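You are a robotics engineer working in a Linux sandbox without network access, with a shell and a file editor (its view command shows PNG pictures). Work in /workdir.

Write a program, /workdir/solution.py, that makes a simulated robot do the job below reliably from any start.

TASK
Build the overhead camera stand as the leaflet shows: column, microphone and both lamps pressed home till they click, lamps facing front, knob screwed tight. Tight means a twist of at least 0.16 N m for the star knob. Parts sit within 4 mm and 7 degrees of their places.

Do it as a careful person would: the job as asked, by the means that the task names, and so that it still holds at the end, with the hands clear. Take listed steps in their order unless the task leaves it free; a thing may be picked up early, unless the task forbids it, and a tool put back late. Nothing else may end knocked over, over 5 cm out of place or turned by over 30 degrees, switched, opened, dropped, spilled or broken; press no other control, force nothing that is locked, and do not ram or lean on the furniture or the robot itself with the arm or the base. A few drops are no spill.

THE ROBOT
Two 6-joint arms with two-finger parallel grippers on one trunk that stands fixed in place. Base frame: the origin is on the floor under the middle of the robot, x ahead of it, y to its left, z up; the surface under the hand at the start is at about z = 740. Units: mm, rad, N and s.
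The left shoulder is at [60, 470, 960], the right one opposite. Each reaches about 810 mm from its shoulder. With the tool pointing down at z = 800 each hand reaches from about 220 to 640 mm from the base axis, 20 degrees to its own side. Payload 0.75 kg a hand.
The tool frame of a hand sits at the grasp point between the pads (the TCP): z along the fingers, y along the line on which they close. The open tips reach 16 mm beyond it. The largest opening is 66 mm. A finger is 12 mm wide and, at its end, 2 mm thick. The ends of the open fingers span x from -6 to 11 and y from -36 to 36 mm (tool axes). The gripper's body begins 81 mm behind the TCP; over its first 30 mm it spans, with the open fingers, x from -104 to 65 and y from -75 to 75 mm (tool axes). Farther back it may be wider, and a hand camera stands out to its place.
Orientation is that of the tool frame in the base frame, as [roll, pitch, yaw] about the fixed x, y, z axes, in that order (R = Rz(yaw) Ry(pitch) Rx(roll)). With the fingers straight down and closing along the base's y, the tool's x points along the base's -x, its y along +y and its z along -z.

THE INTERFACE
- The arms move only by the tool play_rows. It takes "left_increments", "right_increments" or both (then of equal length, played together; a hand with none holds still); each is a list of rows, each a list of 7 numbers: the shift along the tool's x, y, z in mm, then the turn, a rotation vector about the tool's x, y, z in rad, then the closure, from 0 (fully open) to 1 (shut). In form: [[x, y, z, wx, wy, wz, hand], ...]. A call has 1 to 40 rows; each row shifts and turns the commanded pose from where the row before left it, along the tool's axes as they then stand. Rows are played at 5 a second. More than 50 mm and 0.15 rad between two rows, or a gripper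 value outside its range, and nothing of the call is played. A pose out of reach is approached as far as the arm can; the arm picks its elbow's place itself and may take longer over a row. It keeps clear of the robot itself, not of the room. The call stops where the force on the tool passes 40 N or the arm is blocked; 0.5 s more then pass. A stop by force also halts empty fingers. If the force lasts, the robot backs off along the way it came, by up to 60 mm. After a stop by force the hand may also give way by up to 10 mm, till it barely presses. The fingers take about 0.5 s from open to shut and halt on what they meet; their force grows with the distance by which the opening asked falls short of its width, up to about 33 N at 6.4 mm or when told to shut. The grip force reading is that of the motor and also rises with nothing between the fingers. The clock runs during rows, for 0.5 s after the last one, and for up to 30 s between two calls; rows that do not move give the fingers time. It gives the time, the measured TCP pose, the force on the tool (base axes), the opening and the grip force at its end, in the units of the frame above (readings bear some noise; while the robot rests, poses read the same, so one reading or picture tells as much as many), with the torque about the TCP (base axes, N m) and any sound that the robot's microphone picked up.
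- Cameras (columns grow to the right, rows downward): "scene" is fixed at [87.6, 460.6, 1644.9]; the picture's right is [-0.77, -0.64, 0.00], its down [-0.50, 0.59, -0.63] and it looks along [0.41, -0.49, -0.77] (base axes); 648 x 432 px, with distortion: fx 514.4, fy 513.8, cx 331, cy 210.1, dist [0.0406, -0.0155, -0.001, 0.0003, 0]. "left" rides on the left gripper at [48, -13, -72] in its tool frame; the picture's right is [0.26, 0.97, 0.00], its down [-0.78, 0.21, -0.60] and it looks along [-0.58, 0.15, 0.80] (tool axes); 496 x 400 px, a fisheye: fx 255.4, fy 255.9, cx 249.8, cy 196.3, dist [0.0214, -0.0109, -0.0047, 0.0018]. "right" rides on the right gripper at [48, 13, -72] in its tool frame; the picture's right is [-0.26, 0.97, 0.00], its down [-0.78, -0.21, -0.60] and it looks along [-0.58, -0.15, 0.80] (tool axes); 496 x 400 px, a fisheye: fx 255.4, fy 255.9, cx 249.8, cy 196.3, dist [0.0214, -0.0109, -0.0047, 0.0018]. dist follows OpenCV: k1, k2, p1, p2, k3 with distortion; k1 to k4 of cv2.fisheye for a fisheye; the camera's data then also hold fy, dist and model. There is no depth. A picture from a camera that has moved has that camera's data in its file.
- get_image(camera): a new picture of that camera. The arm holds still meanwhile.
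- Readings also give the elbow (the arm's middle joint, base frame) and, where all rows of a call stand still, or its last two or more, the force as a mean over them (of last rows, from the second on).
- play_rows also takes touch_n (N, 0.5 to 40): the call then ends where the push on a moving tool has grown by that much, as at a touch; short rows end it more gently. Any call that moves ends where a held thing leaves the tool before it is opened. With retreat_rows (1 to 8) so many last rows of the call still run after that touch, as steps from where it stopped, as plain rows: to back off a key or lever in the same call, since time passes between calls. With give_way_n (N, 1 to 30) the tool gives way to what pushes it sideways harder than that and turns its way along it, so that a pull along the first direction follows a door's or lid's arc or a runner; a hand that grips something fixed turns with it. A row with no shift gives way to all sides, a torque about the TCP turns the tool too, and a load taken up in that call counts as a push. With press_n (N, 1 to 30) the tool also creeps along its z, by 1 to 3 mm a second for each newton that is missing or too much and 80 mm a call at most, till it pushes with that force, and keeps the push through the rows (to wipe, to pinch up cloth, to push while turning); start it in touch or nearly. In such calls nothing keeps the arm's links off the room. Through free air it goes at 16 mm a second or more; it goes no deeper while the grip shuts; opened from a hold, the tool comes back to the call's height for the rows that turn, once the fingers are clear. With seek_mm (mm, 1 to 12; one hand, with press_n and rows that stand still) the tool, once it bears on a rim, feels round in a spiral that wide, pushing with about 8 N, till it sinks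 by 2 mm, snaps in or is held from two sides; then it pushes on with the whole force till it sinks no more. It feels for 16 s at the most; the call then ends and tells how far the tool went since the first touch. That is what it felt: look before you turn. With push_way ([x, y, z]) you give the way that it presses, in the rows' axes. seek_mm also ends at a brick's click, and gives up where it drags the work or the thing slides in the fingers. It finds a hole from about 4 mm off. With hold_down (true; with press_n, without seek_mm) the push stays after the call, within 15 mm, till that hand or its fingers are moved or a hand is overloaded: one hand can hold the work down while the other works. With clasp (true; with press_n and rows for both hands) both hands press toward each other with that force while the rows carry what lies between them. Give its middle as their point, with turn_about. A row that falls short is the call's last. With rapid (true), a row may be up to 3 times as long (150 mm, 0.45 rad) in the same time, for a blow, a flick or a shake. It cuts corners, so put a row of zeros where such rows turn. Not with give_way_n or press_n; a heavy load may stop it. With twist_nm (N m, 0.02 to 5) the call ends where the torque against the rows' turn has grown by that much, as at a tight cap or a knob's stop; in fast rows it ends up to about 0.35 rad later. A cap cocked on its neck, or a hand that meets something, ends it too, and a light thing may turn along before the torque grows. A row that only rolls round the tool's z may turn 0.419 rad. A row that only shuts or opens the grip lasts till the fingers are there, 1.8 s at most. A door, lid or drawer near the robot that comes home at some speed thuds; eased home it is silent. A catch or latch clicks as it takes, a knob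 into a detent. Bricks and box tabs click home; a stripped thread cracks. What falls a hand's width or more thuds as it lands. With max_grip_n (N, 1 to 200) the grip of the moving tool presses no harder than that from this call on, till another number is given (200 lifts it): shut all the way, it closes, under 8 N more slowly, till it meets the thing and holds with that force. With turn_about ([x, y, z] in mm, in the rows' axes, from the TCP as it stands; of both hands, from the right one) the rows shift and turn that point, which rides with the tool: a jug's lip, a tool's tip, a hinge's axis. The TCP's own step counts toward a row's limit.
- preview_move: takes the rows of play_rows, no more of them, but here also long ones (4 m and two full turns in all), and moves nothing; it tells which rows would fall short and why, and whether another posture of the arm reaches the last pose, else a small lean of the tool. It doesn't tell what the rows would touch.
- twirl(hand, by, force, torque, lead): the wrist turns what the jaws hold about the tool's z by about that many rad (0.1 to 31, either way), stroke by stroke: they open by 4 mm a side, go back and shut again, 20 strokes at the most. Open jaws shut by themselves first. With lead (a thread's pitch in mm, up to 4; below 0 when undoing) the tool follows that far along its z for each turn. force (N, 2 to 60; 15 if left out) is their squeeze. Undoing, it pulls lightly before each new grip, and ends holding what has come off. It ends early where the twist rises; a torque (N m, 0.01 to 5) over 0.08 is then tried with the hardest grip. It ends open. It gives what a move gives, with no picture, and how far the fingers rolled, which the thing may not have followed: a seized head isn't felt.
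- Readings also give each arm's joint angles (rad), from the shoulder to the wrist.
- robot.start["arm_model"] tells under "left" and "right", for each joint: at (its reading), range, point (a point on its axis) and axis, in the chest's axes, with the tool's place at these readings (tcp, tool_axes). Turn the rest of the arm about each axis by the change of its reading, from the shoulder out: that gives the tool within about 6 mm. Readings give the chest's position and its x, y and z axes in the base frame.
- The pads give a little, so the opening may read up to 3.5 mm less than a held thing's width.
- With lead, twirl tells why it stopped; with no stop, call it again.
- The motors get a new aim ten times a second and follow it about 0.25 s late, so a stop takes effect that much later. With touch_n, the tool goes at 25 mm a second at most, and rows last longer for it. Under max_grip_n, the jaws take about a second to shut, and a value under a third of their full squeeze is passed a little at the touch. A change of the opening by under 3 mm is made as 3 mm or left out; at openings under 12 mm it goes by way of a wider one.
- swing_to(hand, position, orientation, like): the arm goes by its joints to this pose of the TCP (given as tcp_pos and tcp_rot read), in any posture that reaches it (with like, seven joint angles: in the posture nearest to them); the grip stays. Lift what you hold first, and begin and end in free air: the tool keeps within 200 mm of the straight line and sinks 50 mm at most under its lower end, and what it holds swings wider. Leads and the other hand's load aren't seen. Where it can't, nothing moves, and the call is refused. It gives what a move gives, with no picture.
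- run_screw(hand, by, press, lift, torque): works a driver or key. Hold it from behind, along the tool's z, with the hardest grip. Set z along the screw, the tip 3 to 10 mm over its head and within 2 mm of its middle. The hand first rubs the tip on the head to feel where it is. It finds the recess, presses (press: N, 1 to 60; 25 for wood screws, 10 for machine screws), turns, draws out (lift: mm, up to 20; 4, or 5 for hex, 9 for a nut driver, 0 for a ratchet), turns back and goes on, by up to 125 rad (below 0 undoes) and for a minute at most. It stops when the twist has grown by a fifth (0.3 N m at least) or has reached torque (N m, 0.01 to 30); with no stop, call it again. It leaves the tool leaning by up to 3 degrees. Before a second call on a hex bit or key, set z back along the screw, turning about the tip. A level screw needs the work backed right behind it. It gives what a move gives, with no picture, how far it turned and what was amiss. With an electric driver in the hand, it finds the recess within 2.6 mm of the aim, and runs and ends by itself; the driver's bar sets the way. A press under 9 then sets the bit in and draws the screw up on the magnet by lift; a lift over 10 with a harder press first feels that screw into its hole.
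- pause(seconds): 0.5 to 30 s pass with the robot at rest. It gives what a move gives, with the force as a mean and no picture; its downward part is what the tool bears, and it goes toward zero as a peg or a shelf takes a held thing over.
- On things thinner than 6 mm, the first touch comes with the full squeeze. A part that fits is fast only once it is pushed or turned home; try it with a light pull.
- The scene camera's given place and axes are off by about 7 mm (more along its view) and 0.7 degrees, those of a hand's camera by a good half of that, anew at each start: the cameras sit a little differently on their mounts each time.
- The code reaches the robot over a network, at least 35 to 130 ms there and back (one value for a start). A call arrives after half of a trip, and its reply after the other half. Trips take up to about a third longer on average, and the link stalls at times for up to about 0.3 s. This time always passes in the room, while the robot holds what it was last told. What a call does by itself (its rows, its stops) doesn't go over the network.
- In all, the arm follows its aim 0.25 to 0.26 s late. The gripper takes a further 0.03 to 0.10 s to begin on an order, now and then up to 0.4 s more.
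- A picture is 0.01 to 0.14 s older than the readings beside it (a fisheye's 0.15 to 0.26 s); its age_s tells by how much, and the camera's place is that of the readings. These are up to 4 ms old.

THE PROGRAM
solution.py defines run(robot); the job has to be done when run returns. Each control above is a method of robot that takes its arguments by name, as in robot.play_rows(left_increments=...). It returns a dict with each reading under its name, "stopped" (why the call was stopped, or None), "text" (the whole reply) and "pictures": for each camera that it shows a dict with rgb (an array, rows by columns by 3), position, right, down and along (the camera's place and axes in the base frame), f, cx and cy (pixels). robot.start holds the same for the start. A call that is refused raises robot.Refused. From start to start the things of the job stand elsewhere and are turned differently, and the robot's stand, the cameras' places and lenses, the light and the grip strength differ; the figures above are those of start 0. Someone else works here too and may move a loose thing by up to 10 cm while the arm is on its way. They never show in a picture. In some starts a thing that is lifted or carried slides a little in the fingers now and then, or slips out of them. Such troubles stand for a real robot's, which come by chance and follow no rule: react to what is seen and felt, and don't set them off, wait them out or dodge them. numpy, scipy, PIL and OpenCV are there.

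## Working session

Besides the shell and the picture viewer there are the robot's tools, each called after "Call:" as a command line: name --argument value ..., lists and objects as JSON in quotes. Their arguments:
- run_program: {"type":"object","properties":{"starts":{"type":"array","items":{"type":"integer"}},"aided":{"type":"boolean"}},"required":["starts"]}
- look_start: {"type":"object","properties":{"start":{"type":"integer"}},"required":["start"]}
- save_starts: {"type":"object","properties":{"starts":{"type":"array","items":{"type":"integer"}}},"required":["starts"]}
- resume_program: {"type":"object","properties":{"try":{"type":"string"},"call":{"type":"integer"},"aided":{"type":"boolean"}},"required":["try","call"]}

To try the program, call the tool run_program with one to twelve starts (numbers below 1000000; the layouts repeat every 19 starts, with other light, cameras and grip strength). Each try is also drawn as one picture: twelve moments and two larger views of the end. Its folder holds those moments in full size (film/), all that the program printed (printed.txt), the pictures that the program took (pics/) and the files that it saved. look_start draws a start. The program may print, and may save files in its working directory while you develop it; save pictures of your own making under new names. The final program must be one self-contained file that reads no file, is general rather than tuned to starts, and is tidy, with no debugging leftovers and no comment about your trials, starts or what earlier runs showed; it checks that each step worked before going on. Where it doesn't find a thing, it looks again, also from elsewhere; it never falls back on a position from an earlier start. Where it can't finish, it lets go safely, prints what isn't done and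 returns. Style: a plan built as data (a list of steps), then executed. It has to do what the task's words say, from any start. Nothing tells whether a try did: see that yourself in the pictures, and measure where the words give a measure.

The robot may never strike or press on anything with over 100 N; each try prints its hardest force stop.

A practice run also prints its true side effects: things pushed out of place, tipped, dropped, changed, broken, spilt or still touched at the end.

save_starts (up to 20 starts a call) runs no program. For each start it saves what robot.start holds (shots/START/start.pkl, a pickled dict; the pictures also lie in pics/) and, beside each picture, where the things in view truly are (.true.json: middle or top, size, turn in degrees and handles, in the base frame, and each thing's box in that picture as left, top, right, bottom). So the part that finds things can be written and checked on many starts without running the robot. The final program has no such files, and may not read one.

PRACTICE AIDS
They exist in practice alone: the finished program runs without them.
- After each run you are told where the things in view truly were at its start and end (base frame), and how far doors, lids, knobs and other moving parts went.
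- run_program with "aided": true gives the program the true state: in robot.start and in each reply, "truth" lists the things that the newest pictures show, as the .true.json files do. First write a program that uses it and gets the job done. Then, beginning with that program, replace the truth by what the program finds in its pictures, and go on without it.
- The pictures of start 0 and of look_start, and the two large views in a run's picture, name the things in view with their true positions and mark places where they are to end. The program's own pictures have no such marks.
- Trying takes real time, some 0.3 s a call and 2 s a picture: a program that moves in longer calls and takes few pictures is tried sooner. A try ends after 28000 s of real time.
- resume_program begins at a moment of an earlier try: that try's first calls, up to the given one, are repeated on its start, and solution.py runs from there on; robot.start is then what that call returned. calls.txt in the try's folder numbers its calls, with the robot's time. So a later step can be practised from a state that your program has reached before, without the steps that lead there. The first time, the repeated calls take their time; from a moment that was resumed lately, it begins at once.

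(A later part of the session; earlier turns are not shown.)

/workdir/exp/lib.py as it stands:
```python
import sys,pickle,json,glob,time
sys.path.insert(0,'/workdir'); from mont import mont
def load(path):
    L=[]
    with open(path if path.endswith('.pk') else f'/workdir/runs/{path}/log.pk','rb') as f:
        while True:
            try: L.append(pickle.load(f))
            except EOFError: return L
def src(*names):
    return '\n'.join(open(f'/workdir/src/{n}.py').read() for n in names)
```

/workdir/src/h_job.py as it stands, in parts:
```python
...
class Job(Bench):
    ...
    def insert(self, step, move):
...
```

View /workdir/tmp/a.png

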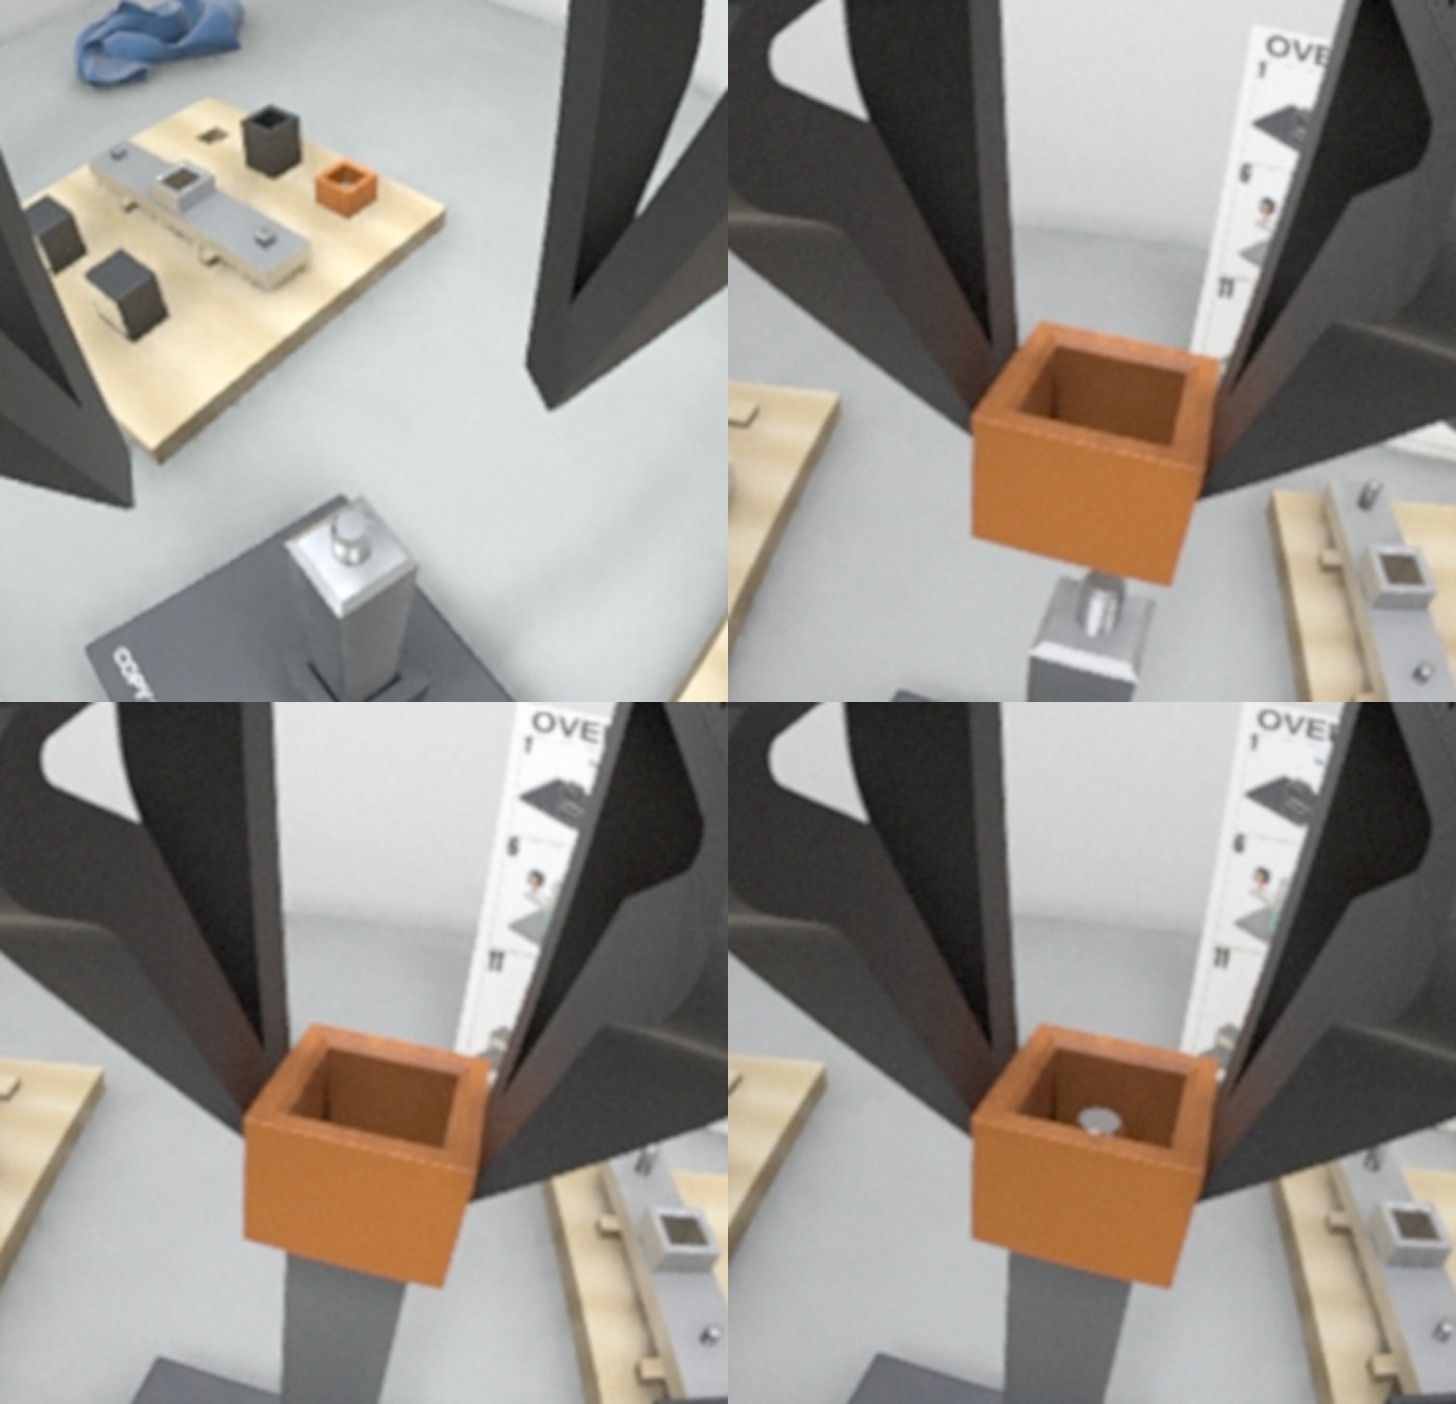

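```bash
cd /workdir && python3 - <<'E'
import sys; sys.path.insert(0,'exp')
from lib import *
import cv2, numpy as np
L=load('010_start17')
for t in L[-1][2]['truth']:
    if 'size' not in t or set(t)-{'name','centre','size','yaw','tilt','foot_top_z','box','boxes'}: print(str(t)[:200])
print(L[469][1],[l for l in L[471][2]['text'].split('\n') if l.startswith(('left_'))])
pics=[i for i,l in enumerate(L) if l[0]=='get_image']
ims=[]
for i in (465,474,524,606):
    i=min(pics,key=lambda p:abs(p-i))
    p=list(L[i][2]['pictures'].values())[0]['rgb']
    im=(255*(np.array(p)[::-1,::-1,::-1]/255.)**.7).astype(np.uint8)
    ims.append(cv2.resize(im,None,fx=1.5,fy=1.5,interpolation=cv2.INTER_CUBIC))
cv2.imwrite('tmp/a.png',np.vstack([np.hstack(ims[:2]),np.hstack(ims[2:])]))
E
```

```text
{'name': 'blue drape', 'centre': [615.0, 613.0, 758.0], 'corners': [[516.0, 553.0, 759.0], [667.0, 523.0, 741.0], [703.0, 705.0, 752.0], [602.0, 704.0, 741.0]], 'top_z': 801.0, 'own_corners': [[581.0,
{'hand': 'left', 'by': 31.0, 'force': 20.0, 'torque': 0.25, 'lead': 1.25} ['left_tcp_pos: [366.3, 29.6, 918.9]', 'left_tcp_rot: [-3.116, 0.03, -1.738]', 'left_wrist_force: [-2.1, 3.4, -0.6]', 'left_mean force: [-2.71, 3.55, -0.7]', 'left_ft_torque: [-0.06, -0.07, -0.02]', 'left_grip_width: 65.9', 'left_grip_force: 0.0', 'left_joint angles: [0.977, 0.7, 0.0, 0.981, -0.038, 1.466, 2.382]', 'left_elbow: [194.0, 271.9, 1151.0]']
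```

View /workdir/tmp/a.png

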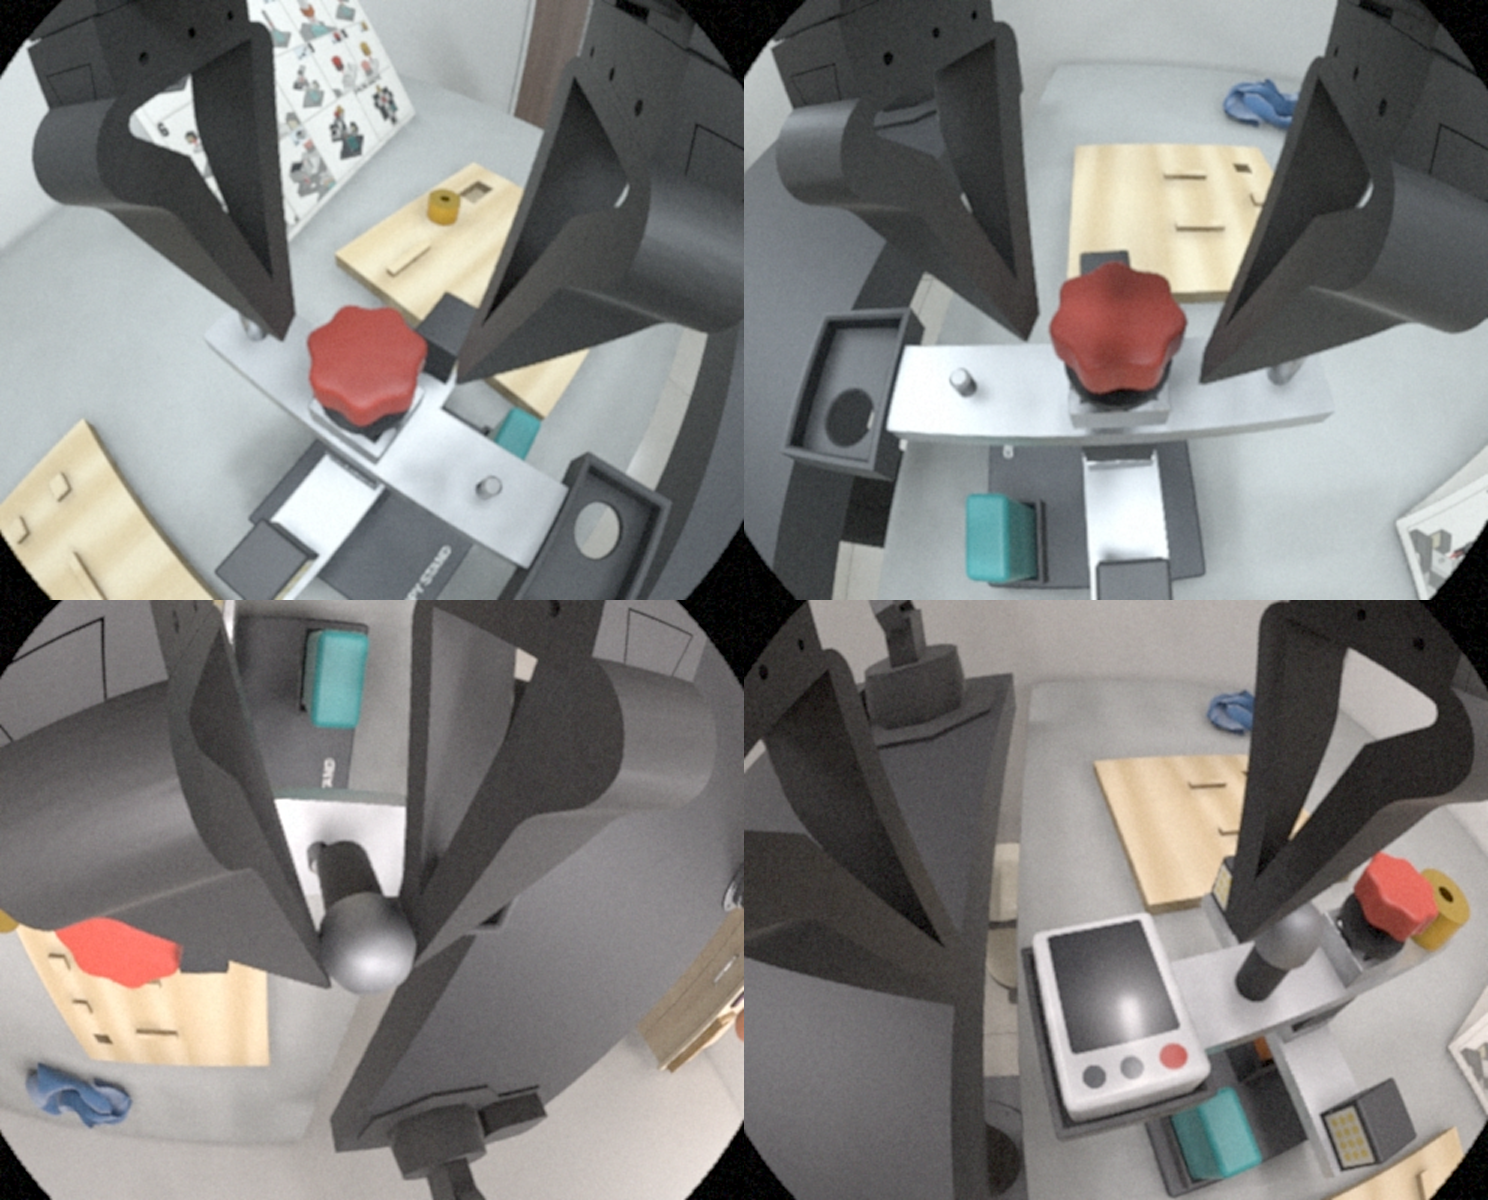

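```bash
cd /workdir && ls && wc -l src/*
```

```text
__pycache__
build.sh
dev.sh
exp
mont.py
nt.sh
pics
runs
shots
solution.py
src
start0
tmp
vers
    97 src/a_geom.py
   201 src/b_shape.py
   192 src/c_arm.py
   294 src/d_view.py
    31 src/e1.py
    23 src/e2.py
   169 src/e_parts.py
   213 src/f_world.py
   205 src/g_plan.py
   409 src/h_job.py
   158 src/x_dev.py
     2 src/y_state.py
    35 src/z_exp.py
  2029 total
```

```bash
cd /workdir && cat src/a_geom.py src/b_shape.py
```

```text
from collections import namedtuple
from copy import copy
from functools import cached_property, lru_cache
from itertools import product
from types import SimpleNamespace

import cv2
import numpy as np
from scipy.spatial.transform import Rotation

EX, EY, EZ = np.eye(3)


# ---------------------------------------------------------------- geometry
def unit(v):
    return v / np.maximum(np.linalg.norm(v, axis=-1, keepdims=True), 1e-9)


def norm(v):
    return float(np.linalg.norm(v))


def rot(w):
    return cv2.Rodrigues(np.array(w, float))[0]


def rotvec(R):
    return Rotation.from_matrix(R).as_rotvec()


def turn(axis, degrees):
    return rot(np.asarray(axis) * np.radians(degrees))


def pose(p=(0, 0, 0), R=None):
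    T = np.eye(4)
    T[:3, 3] = p
    if R is not None:
        T[:3, :3] = R
    return T


def flat(x, y, z, yaw=0.0):
    return pose((x, y, z), turn(EZ, yaw))


def inv(T):
    return pose(-T[:3, :3].T @ T[:3, 3], T[:3, :3].T)


def carry(T, points):
    return np.asarray(points, float) @ T[:3, :3].T + T[:3, 3]


def nudged(T, d):
    """T shifted by d[:3] and turned about its own origin by d[3:], both in the outer axes."""
    return pose(T[:3, 3] + d[:3], rot(d[3:6]) @ T[:3, :3])


def shifted(T, v):
    return pose(T[:3, 3] + v, T[:3, :3])


def gap(A, B):
    """The nudge that takes B to A."""
    return np.r_[A[:3, 3] - B[:3, 3], rotvec(A[:3, :3] @ B[:3, :3].T)]


def apart(A, B):
    d = gap(A, B)
    return norm(d[:3]), float(np.degrees(norm(d[3:])))


def lever(a):
    """Turns a nudge about one point into the same nudge about the point a further on."""
    M = np.eye(6)
    M[:3, 3:] = np.cross(np.eye(3), a).T
    return M


def spread(xy, z, tilt, yaw):
    """Standard deviations of a nudge, from mm and degrees."""
    return np.r_[xy, xy, z, np.radians([tilt, tilt, yaw])]


def yaw_of(T):
    return float(np.degrees(np.arctan2(T[1, 0], T[0, 0])))


def tilt_of(T):
    return float(np.degrees(np.arccos(np.clip(T[2, 2], -1, 1))))


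def wrap(angle, period=360.0):
    return (angle + period / 2) % period - period / 2


# ---------------------------------------------------------------- shapes
class Solid:
    """A box, an upright cylinder or a ball, given by its bounds, with at most one pocket."""

    def __init__(self, kind, lo, hi, paint=None, pocket=None):
        self.kind, self.paint, self.pocket = kind, paint, pocket
        self.lo, self.hi = np.array(lo, float), np.array(hi, float)
        self.mid, self.half = (self.lo + self.hi) / 2, (self.hi - self.lo) / 2

    def span(self, eye, rays):
        """Where the lines eye + t * rays enter and leave."""
        o = eye - self.mid
        d = np.where(np.abs(rays) < 1e-9, 1e-9, rays)
        t0, t1 = (-self.half - o) / d, (self.half - o) / d
        enter, leave = np.minimum(t0, t1).max(1), np.maximum(t0, t1).min(1)
        if self.kind != 'box':
            k = 3 if self.kind == 'ball' else 2
            a, b = (d[:, :k] ** 2).sum(1), d[:, :k] @ o[:k]
            disc = b * b - a * (o[:k] @ o[:k] - self.half[0] ** 2)
            root = np.sqrt(np.maximum(disc, 0))
            enter = np.maximum(enter, (-b - root) / a)
            leave = np.where(disc > 0, np.minimum(leave, (-b + root) / a), -np.inf)
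        return enter, leave

    def hit(self, eye, rays):
        """The first t at which each line is in the material, inf where it misses."""
        enter, leave = self.span(eye, rays)
        if self.pocket is not None:
            a, b = self.pocket.span(eye, rays)
            enter = np.where((a <= enter + 1e-6) & (b > enter), b, enter)
        return np.where((leave > enter + 1e-6) & (enter > 0), enter, np.inf)

    def skin(self, pitch):
        """Points spread over the surface."""
        grid = np.array(list(product(*[np.linspace(-1, 1, int(2 * h / pitch) + 2 + (self.kind != 'box'))
                                       for h in self.half])))
        grid = grid[np.abs(grid).max(1) > 0.99]
        k = {'box': 0, 'round': 2, 'ball': 3}[self.kind]
        if k:
            grid[:, :k] = unit(grid[:, :k]) * np.abs(grid[:, :k]).max(1, keepdims=True)
        return self.mid + grid * self.half

    def distance(self, points):
        d = np.abs(points - self.mid)
        if self.kind == 'ball':
            return np.linalg.norm(d, axis=1) - self.half[0]
        if self.kind == 'round':
            d = np.c_[np.hypot(d[:, 0], d[:, 1]) - self.half[0], d[:, 2] - self.half[2]]
        else:
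            d = d - self.half
        return np.linalg.norm(np.maximum(d, 0), axis=1) + np.minimum(d.max(1), 0)


class Shape:
    """Solids, and points along the lines that they show in a picture."""

    def __init__(self, pitch=2.0):
        self.pitch, self.solids, self.limbs, self.lines = pitch, [], [], []

    def _add(self, points, along, n1, n2, fillet, weight):
        n = len(points)
        cols = [np.broadcast_to(v, (n, 3)) for v in (points, along, n1, n2)]
        self.lines.append(np.c_[np.hstack(cols), np.tile([fillet, weight, len(self.lines)], (n, 1))])

    def line(self, a, b, n1=EZ, n2=EZ, fillet=0.0, weight=1.0):
        a, b = np.array(a, float), np.array(b, float)
        length = norm(b - a)
        trim = min(0.3 * length, 1.0 + fillet) / length
        s = np.linspace(trim, 1 - trim, max(2, int(length / self.pitch + 0.37)))[:, None]
        self._add(a + s * (b - a), unit(b - a), n1, n2, fillet, weight)

    def ring(self, x, y, z, r, up=1.0, out=1.0, fillet=0.0, weight=1.0):
        a = np.linspace(0, 2 * np.pi, max(12, int(6.28 * r / self.pitch)), endpoint=False)
        radial = np.c_[np.cos(a), np.sin(a), 0 * a]
        self._add(r * radial + [x, y, z], np.cross(EZ, radial), up * EZ,
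                  out * radial if out else up * EZ, fillet, weight)

    def frame(self, x, y, z, sx, sy, up=1.0, out=1.0, fillet=0.0, weight=1.0):
        c = np.array([x, y, z])
        for n, t, a, b in ((EX, EY, sx, sy), (EY, EX, sy, sx)):
            for s in (-1, 1):
                m = c + s * n * a / 2
                self.line(m - t * b / 2, m + t * b / 2, up * EZ, out * s * n if out else up * EZ, fillet, weight)

    def posts(self, x, y, sx, sy, z0, z1, out=1.0, fillet=0.0, weight=1.0):
        for i in (-1, 1):
            for j in (-1, 1):
                px, py = x + i * sx / 2, y + j * sy / 2
                self.line((px, py, z0), (px, py, z1), out * i * EX, out * j * EY, fillet, weight)

    def box(self, x, y, sx, sy, z0, z1, paint, fillet=0.0, hole=None, foot=0.5, weight=1.0):
        """hole is (sx, sy, floor); foot is the weight of the lower edges."""
        self.frame(x, y, z1, sx, sy, 1, 1, fillet, weight)
        self.posts(x, y, sx, sy, z0, z1, 1, fillet, weight)
        if foot:
            self.frame(x, y, z0, sx, sy, -1, 1, fillet, foot)
        pocket = None
        if hole:
            hx, hy, floor = hole
            self.frame(x, y, z1, hx, hy, 1, -1, 0, weight)
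            pocket = Solid('box', (x - hx / 2, y - hy / 2, floor), (x + hx / 2, y + hy / 2, z1 + 1))
        self.solids.append(Solid('box', (x - sx / 2, y - sy / 2, z0), (x + sx / 2, y + sy / 2, z1), paint, pocket))

    def drum(self, x, y, r, z0, z1, paint, fillet=0.0, bore=None, top=1.0, foot=0.5, side=1.0):
        if top:
            self.ring(x, y, z1, r, 1, 1, fillet, top)
        if foot:
            self.ring(x, y, z0, r, -1, 1, fillet, foot)
        pocket = None
        if bore:
            self.ring(x, y, z1, bore, 1, -1)
            self.ring(x, y, z0, bore, -1, -1)
            pocket = Solid('round', (x - bore, y - bore, z0 - 1), (x + bore, y + bore, z1 + 1))
        self.solids.append(Solid('round', (x - r, y - r, z0), (x + r, y + r, z1), paint, pocket))
        if side:
            self.limbs.append((self.solids[-1], side))

    def ball(self, z, r, paint):
        self.solids.append(Solid('ball', (-r, -r, z - r), (r, r, z + r), paint))
        self.limbs.append((self.solids[-1], 1.0))

    def patch(self, lo, hi, paint):
        """A flat rectangle of another colour on a face."""
        lo, hi = np.array(lo, float), np.array(hi, float)
        a, b = np.eye(3)[hi > lo] * (hi - lo)
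        normal = (hi == lo) * np.sign(lo)
        corners = [lo, lo + a, hi, lo + b]
        for i in range(4):
            self.line(corners[i - 1], corners[i], normal, normal)
        self.solids.append(Solid('box', lo - 0.1 * (hi == lo), hi + 0.1 * (hi == lo), paint))

    @cached_property
    def bounds(self):
        return np.array([np.min([s.lo for s in self.solids], axis=0), np.max([s.hi for s in self.solids], axis=0)])

    @cached_property
    def corners(self):
        return np.array(list(product(*self.bounds.T)))

    @cached_property
    def size(self):
        return norm(self.bounds[1] - self.bounds[0])

    @cached_property
    def skin(self):
        return np.vstack([s.skin(9.0) for s in self.solids])

    @cached_property
    def packed(self):
        return np.vstack(self.lines)

    def core(self, count=40):
        """Points spread through the material, each with its paint."""
        solids = [s for s in self.solids if s.paint and s.half.min() > 3]
        shares = np.array([np.prod(np.sort(s.half)[1:]) for s in solids])
        rng, out = np.random.default_rng(0), []
        for s, share in zip(solids, shares / shares.sum()):
            points = s.mid + np.clip(rng.uniform(-1.3, 1.3, (400, 3)), -1, 1) * np.maximum(s.half - 2, 1)
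            out += [(p, s.paint) for p in points[s.distance(points) < -0.9][:round(count * share)]]
        return out

    def outline(self, eye):
        """The lines that face the eye, in the shape's own axes: a row for each point, with its place,
        its direction, the place of the unrounded edge, a weight and the line's number."""
        L = self.packed
        P, D, n1, n2, r = L[:, 0:3], L[:, 3:6], L[:, 6:9], L[:, 9:12], L[:, 12:13]
        axis = P - r * (n1 + n2)
        sight = unit(eye - axis)
        a, b = (sight * n1).sum(1), (sight * n2).sum(1)
        graze = unit(np.cross(D, sight))
        graze *= np.sign((graze * (n1 + n2)).sum(1, keepdims=True))
        crease = np.minimum(a, b) > 0.05
        seen = axis + r * np.where(crease[:, None], unit(n1 + n2), graze)
        weight = L[:, 13] * (np.maximum(a, b) > 0.08) * np.where(crease & (r[:, 0] > 0.9), 0.4, 1.0)
        out = [np.c_[seen, D, P, weight, L[:, 14]]]
        for k, (s, w) in enumerate(self.limbs):
            number, radius, v = len(self.lines) + 2 * k, s.half[0], eye - s.mid
            if s.kind == 'ball':
                c = min(radius / norm(v), 0.99)
                e1 = unit(np.cross(v, [0.31, 0.52, 0.8]))
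                t = np.linspace(0, 2 * np.pi, 32, endpoint=False)[:, None]
                radial = np.cos(t) * e1 + np.sin(t) * np.cross(unit(v), e1)
                points = s.mid + radius * (c * unit(v) + np.sqrt(1 - c * c) * radial)
                out.append(np.c_[points, np.cross(unit(v), radial), points, np.tile([w, number], (32, 1))])
                continue
            c = min(radius / max(norm(v[:2]), 1e-6), 1.0)
            z = np.linspace(-1, 1, max(2, int(2 * s.half[2] / self.pitch)))[:, None] * (s.half[2] - 1) * EZ
            for side in (0, 1):
                t = np.arctan2(v[1], v[0]) + (2 * side - 1) * np.arccos(c)
                points = s.mid + z + radius * np.array([np.cos(t), np.sin(t), 0])
                out.append(np.c_[points, np.tile(EZ, (len(z), 1)), points,
                                 np.tile([w * (c < 0.8), number + side], (len(z), 1))])
        return np.vstack(out)

    def hit(self, eye, rays):
        return np.array([s.hit(eye, rays) for s in self.solids])

    def distance(self, points):
        return np.min([s.distance(points) for s in self.solids], axis=0)
```

```bash
cd /workdir && cat src/c_arm.py
```

```text
# ---------------------------------------------------------------- arms
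UPPER_ARM, FOREARM, WRIST_TO_TCP = np.array([59.55, 0, 300]), 300.0, 199.8
ELBOW_SET = np.arctan2(UPPER_ARM[0], UPPER_ARM[2])
JOINT_LOW = np.array([-2.9, -1.7, ELBOW_SET + 0.42, -2.9, 0.22, -2.95])
JOINT_HIGH = np.array([2.9, 1.1, 2.75, 2.9, 2.08, 2.95])
JOINT_STIFFNESS = np.array([150.0, 220.0, 220.0, 80.0, 150.0, 80.0])
WIDEST = 66.0


class Trouble(Exception):
    """Something has not gone as it was meant to."""


def facing(heading, lean=0.0):
    """Tool axes with the fingers down, leant by some degrees toward a heading."""
    return turn(EZ, heading) @ turn(EY, -lean) @ np.diag([-1.0, 1.0, -1.0])


class Arm:
    """One arm. Its joints are read with constant errors, which the pictures bring to light."""

    def __init__(self, robot, side):
        self.robot, self.side = robot, side
        model = robot.start['arm_model'][side]
        self.shoulder = np.array(robot.start['chest position']) + model['point'][1]
        self.outward = np.sign(self.shoulder[1])
        self.offset = np.zeros(6)
        self.read(robot.start)
        self.bracket = inv(self.chain(self.q)[0]) @ View(robot.start['pictures'][side]).T
        self.mount = self.bracket.copy()
        self.trim = np.zeros(6)
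        self.lose_aim()
        self.opening, self.load, self.cast = WIDEST, None, None

    def chain(self, q):
        """The tool's pose, its Jacobian, and the places of elbow and wrist."""
        waist = rot(EZ * q[0])
        fore = waist @ rot(EY * (q[1] + q[2]))
        rolled = fore @ rot(EZ * q[3])
        R = rolled @ rot(EY * q[4]) @ rot(EZ * q[5])
        elbow = self.shoulder + waist @ rot(EY * q[1]) @ UPPER_ARM
        wrist = elbow + FOREARM * fore[:, 2]
        p = wrist + WRIST_TO_TCP * R[:, 2]
        axes = np.array([EZ, waist[:, 1], waist[:, 1], fore[:, 2], rolled[:, 1], R[:, 2]])
        levers = p - np.array([self.shoulder, self.shoulder, elbow, wrist, wrist, wrist])
        return pose(p, R), np.vstack([np.cross(axes, levers).T, axes.T]), elbow, wrist

    def solve(self, T):
        """Joint angles for one tool pose or for many."""
        R = T[..., :3, :3]
        x, y, z = np.moveaxis(T[..., :3, 3] - WRIST_TO_TCP * R[..., 2] - self.shoulder, -1, 0)
        upper, far = norm(UPPER_ARM), np.sqrt(x * x + y * y + z * z)
        bend = np.arccos(np.clip((far ** 2 - upper ** 2 - FOREARM ** 2) / (2 * upper * FOREARM), -1, 1))
        rise = np.arctan2(np.hypot(x, y), z) - np.arctan2(FOREARM * np.sin(bend), upper + FOREARM * np.cos(bend))
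        waist, pitch = np.arctan2(y, x), rise + bend
        c, s, cp, sp = np.cos(waist), np.sin(waist), np.cos(pitch), np.sin(pitch)
        back = np.stack([c * cp, s * cp, -sp, -s, c, 0 * c, c * sp, s * sp, cp], -1)
        M = back.reshape(R.shape) @ R
        return np.stack([waist, rise - ELBOW_SET, bend + ELBOW_SET, np.arctan2(M[..., 1, 2], M[..., 0, 2]),
                         np.arccos(np.clip(M[..., 2, 2], -1, 1)), np.arctan2(M[..., 2, 1], -M[..., 2, 0])], -1)

    def room(self, q):
        """How far the joints are from their limits, in rad."""
        return np.minimum(q - self.offset - JOINT_LOW, JOINT_HIGH - q + self.offset).min(-1)

    @property
    def joints(self):
        return self.q + self.offset

    @property
    def T(self):
        return self.chain(self.joints)[0]

    def read(self, reply):
        """Take in the readings; those of the joints and of the tool's pose correct each other."""
        R = Rotation.from_euler('xyz', reply[self.side + '_tcp_rot']).as_matrix()
        q = np.delete(reply[self.side + '_joint angles'], 2) * np.where([1, 0, 0, 1, 0, 1], -self.outward, 1)
        T, J = self.chain(q)[:2]
        weighted = J.T / spread(0.15, 0.15, 0.035, 0.035) ** 2
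        miss = gap(pose(reply[self.side + '_tcp_pos'], R), T)
        self.q = q + np.linalg.solve(weighted @ J + np.eye(6) / 0.0005 ** 2, weighted @ miss)
        self.width = reply[self.side + '_grip_width']
        self.force = np.array(reply.get(self.side + '_mean force', reply[self.side + '_wrist_force']))
        self.stopped, self.text = reply['stopped'], reply['text']

    def lead(self, q, sense):
        """How far the motors' aim has to lie beyond joints that move one way (1) or the other (-1)."""
        out = UPPER_ARM[0] * np.cos(q[1]) + UPPER_ARM[2] * np.sin(q[1]) + FOREARM * np.sin(q[1] + q[2])
        sag = np.array([0, 9 - 0.0715 * out, -7, 0, 0, 0])
        friction = np.array([2.5, 2.5 + 0.035 * out, 6, 1.5, 2.6, 2])
        return self.trim + (sag + sense * friction) / 1000

    def command(self, aims, rest=2, **options):
        """Take the motors' aim through these joint angles, a row or more for each."""
        closure = float(np.clip(1 - self.opening / WIDEST, 0, 1))
        rows, T = [], self.chain(self.aim)[0]
        for aim in aims:
            d = gap(self.chain(aim)[0], T)
            n = int(max(norm(d[:3]) / 48, norm(d[3:]) / 0.14)) + 1
            for _ in range(n):
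                rows.append([*map(float, (d.reshape(2, 3) @ T[:3, :3]).ravel() / n), closure])
                T = nudged(T, d / n)
        rows += [[0.0] * 6 + [closure]] * rest
        heard = ''
        for i in range(0, len(rows), 40):
            self.read(self.robot.play_rows(**{self.side + '_increments': rows[i:i + 40]}, **options))
            self.text = heard = heard + self.text
            if self.stopped:
                self.lose_aim()
                return False
        self.aim = self.solve(T)
        return True

    def lose_aim(self):
        """After a stop or a twirl the motors aim at about where the arm is."""
        self.aim, self.sense, self.synced = self.q.copy(), np.zeros(6), False

    def follow(self, path, free=True, push=0.0, **options):
        """Go through these joint angles, aiming beyond them by what friction holds back and a push takes."""
        here, aims = self.q, []
        for q in np.asarray(path) - self.offset:
            self.sense = np.clip(self.sense + (q - here) / 0.0006, -1, 1)
            aims.append(q + self.lead(q, self.sense) + push)
            here = q
        done = self.command(aims, **options)
        if done and free:
            self.trim = np.clip(self.trim + (np.abs(self.sense) == 1) * (here - self.q) * 0.7, -0.04, 0.04)
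        return done

    def straight(self, A, B, step):
        """Joint angles along the straight way from A to B, in steps that ease off at the end."""
        d = gap(B, A)
        n = int(1.3 * max(norm(d[:3]) / step, norm(d[3:]) / 0.1)) + 1
        shares = np.sin(np.arange(1, n + 1) * np.pi / 2 / n)
        return self.solve(np.array([nudged(A, s * d) for s in shares]))

    def glide(self, T, step=12.0, **options):
        path = self.straight(self.T, T, step)
        if self.room(path).min() < -0.12:
            raise Trouble('the way is out of reach')
        return self.follow(path, **options)

    def settle(self, T, within=0.7, point=(0, 0, 0), tries=4):
        """Correct the pose until a point of the tool is where it should be."""
        for _ in range(tries):
            miss = carry(T, point) - carry(self.T, point)
            if norm(miss * [1, 1, 0.6]) < within and apart(T, self.T)[1] < 0.4 + 0.2 * within:
                break
            self.glide(T)

    def give(self, force):
        """How far the joints' aim has to lead for the tool to push with some force."""
        return self.chain(self.joints)[1][:3].T @ force / 1000 / JOINT_STIFFNESS

    def stir(self, point, radius, force):
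        """Bear down on something while a point of the tool goes round in circles. The shoulder stays out of it."""
        T, J = self.chain(self.joints)[:2]
        weights = np.diag([1, 1, 1, 40, 40, 100.0])
        move = np.linalg.pinv(weights @ lever(carry(T, point) - T[:3, 3]) @ J * [1, 0, 1, 1, 1, 1]) @ weights
        count = 6 + int(2 * radius)
        angles = np.arange(2 * count + 1) * 2 * np.pi / count
        radii = radius * np.interp(angles / np.pi, [0, 0.7, 2, 3.7, 4], [0, 0.6, 0.8, 1, 0])
        circles = radii * [np.cos(angles), np.sin(angles), *np.zeros((3, len(angles))), 0.012 * np.sin(2.5 * angles)]
        push = self.give(-force * EZ)
        self.sense[1] = np.sign(push[1])
        return self.follow(self.joints + (move @ circles).T, free=False, push=push)

    def relax(self):
        """Stop pushing on whatever the hand touches."""
        self.sense = np.zeros(6)
        self.command([self.q + self.lead(self.q, 0)], rest=1)

    def grip(self, opening, **options):
        if opening != self.opening:
            self.opening = opening
            self.command([], rest=3, **options)

    def resync(self):
        """In free air, give the motors an aim that is known."""
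        self.trim, self.sense = np.zeros(6), np.zeros(6)
        self.aim = self.q + self.lead(self.q, 0)
        T = self.chain(self.aim)[0]
        self.read(self.robot.swing_to(hand=self.side, position=T[:3, 3].tolist(),
                                      orientation=Rotation.from_matrix(T[:3, :3]).as_euler('xyz').tolist()))
        self.synced = True

    def picture(self):
        view = View(self.robot.get_image(camera=self.side)['pictures'][self.side])
        view.arm, view.q, view.opening, view.T = self, self.q, self.width, self.T @ self.mount
        return view
```

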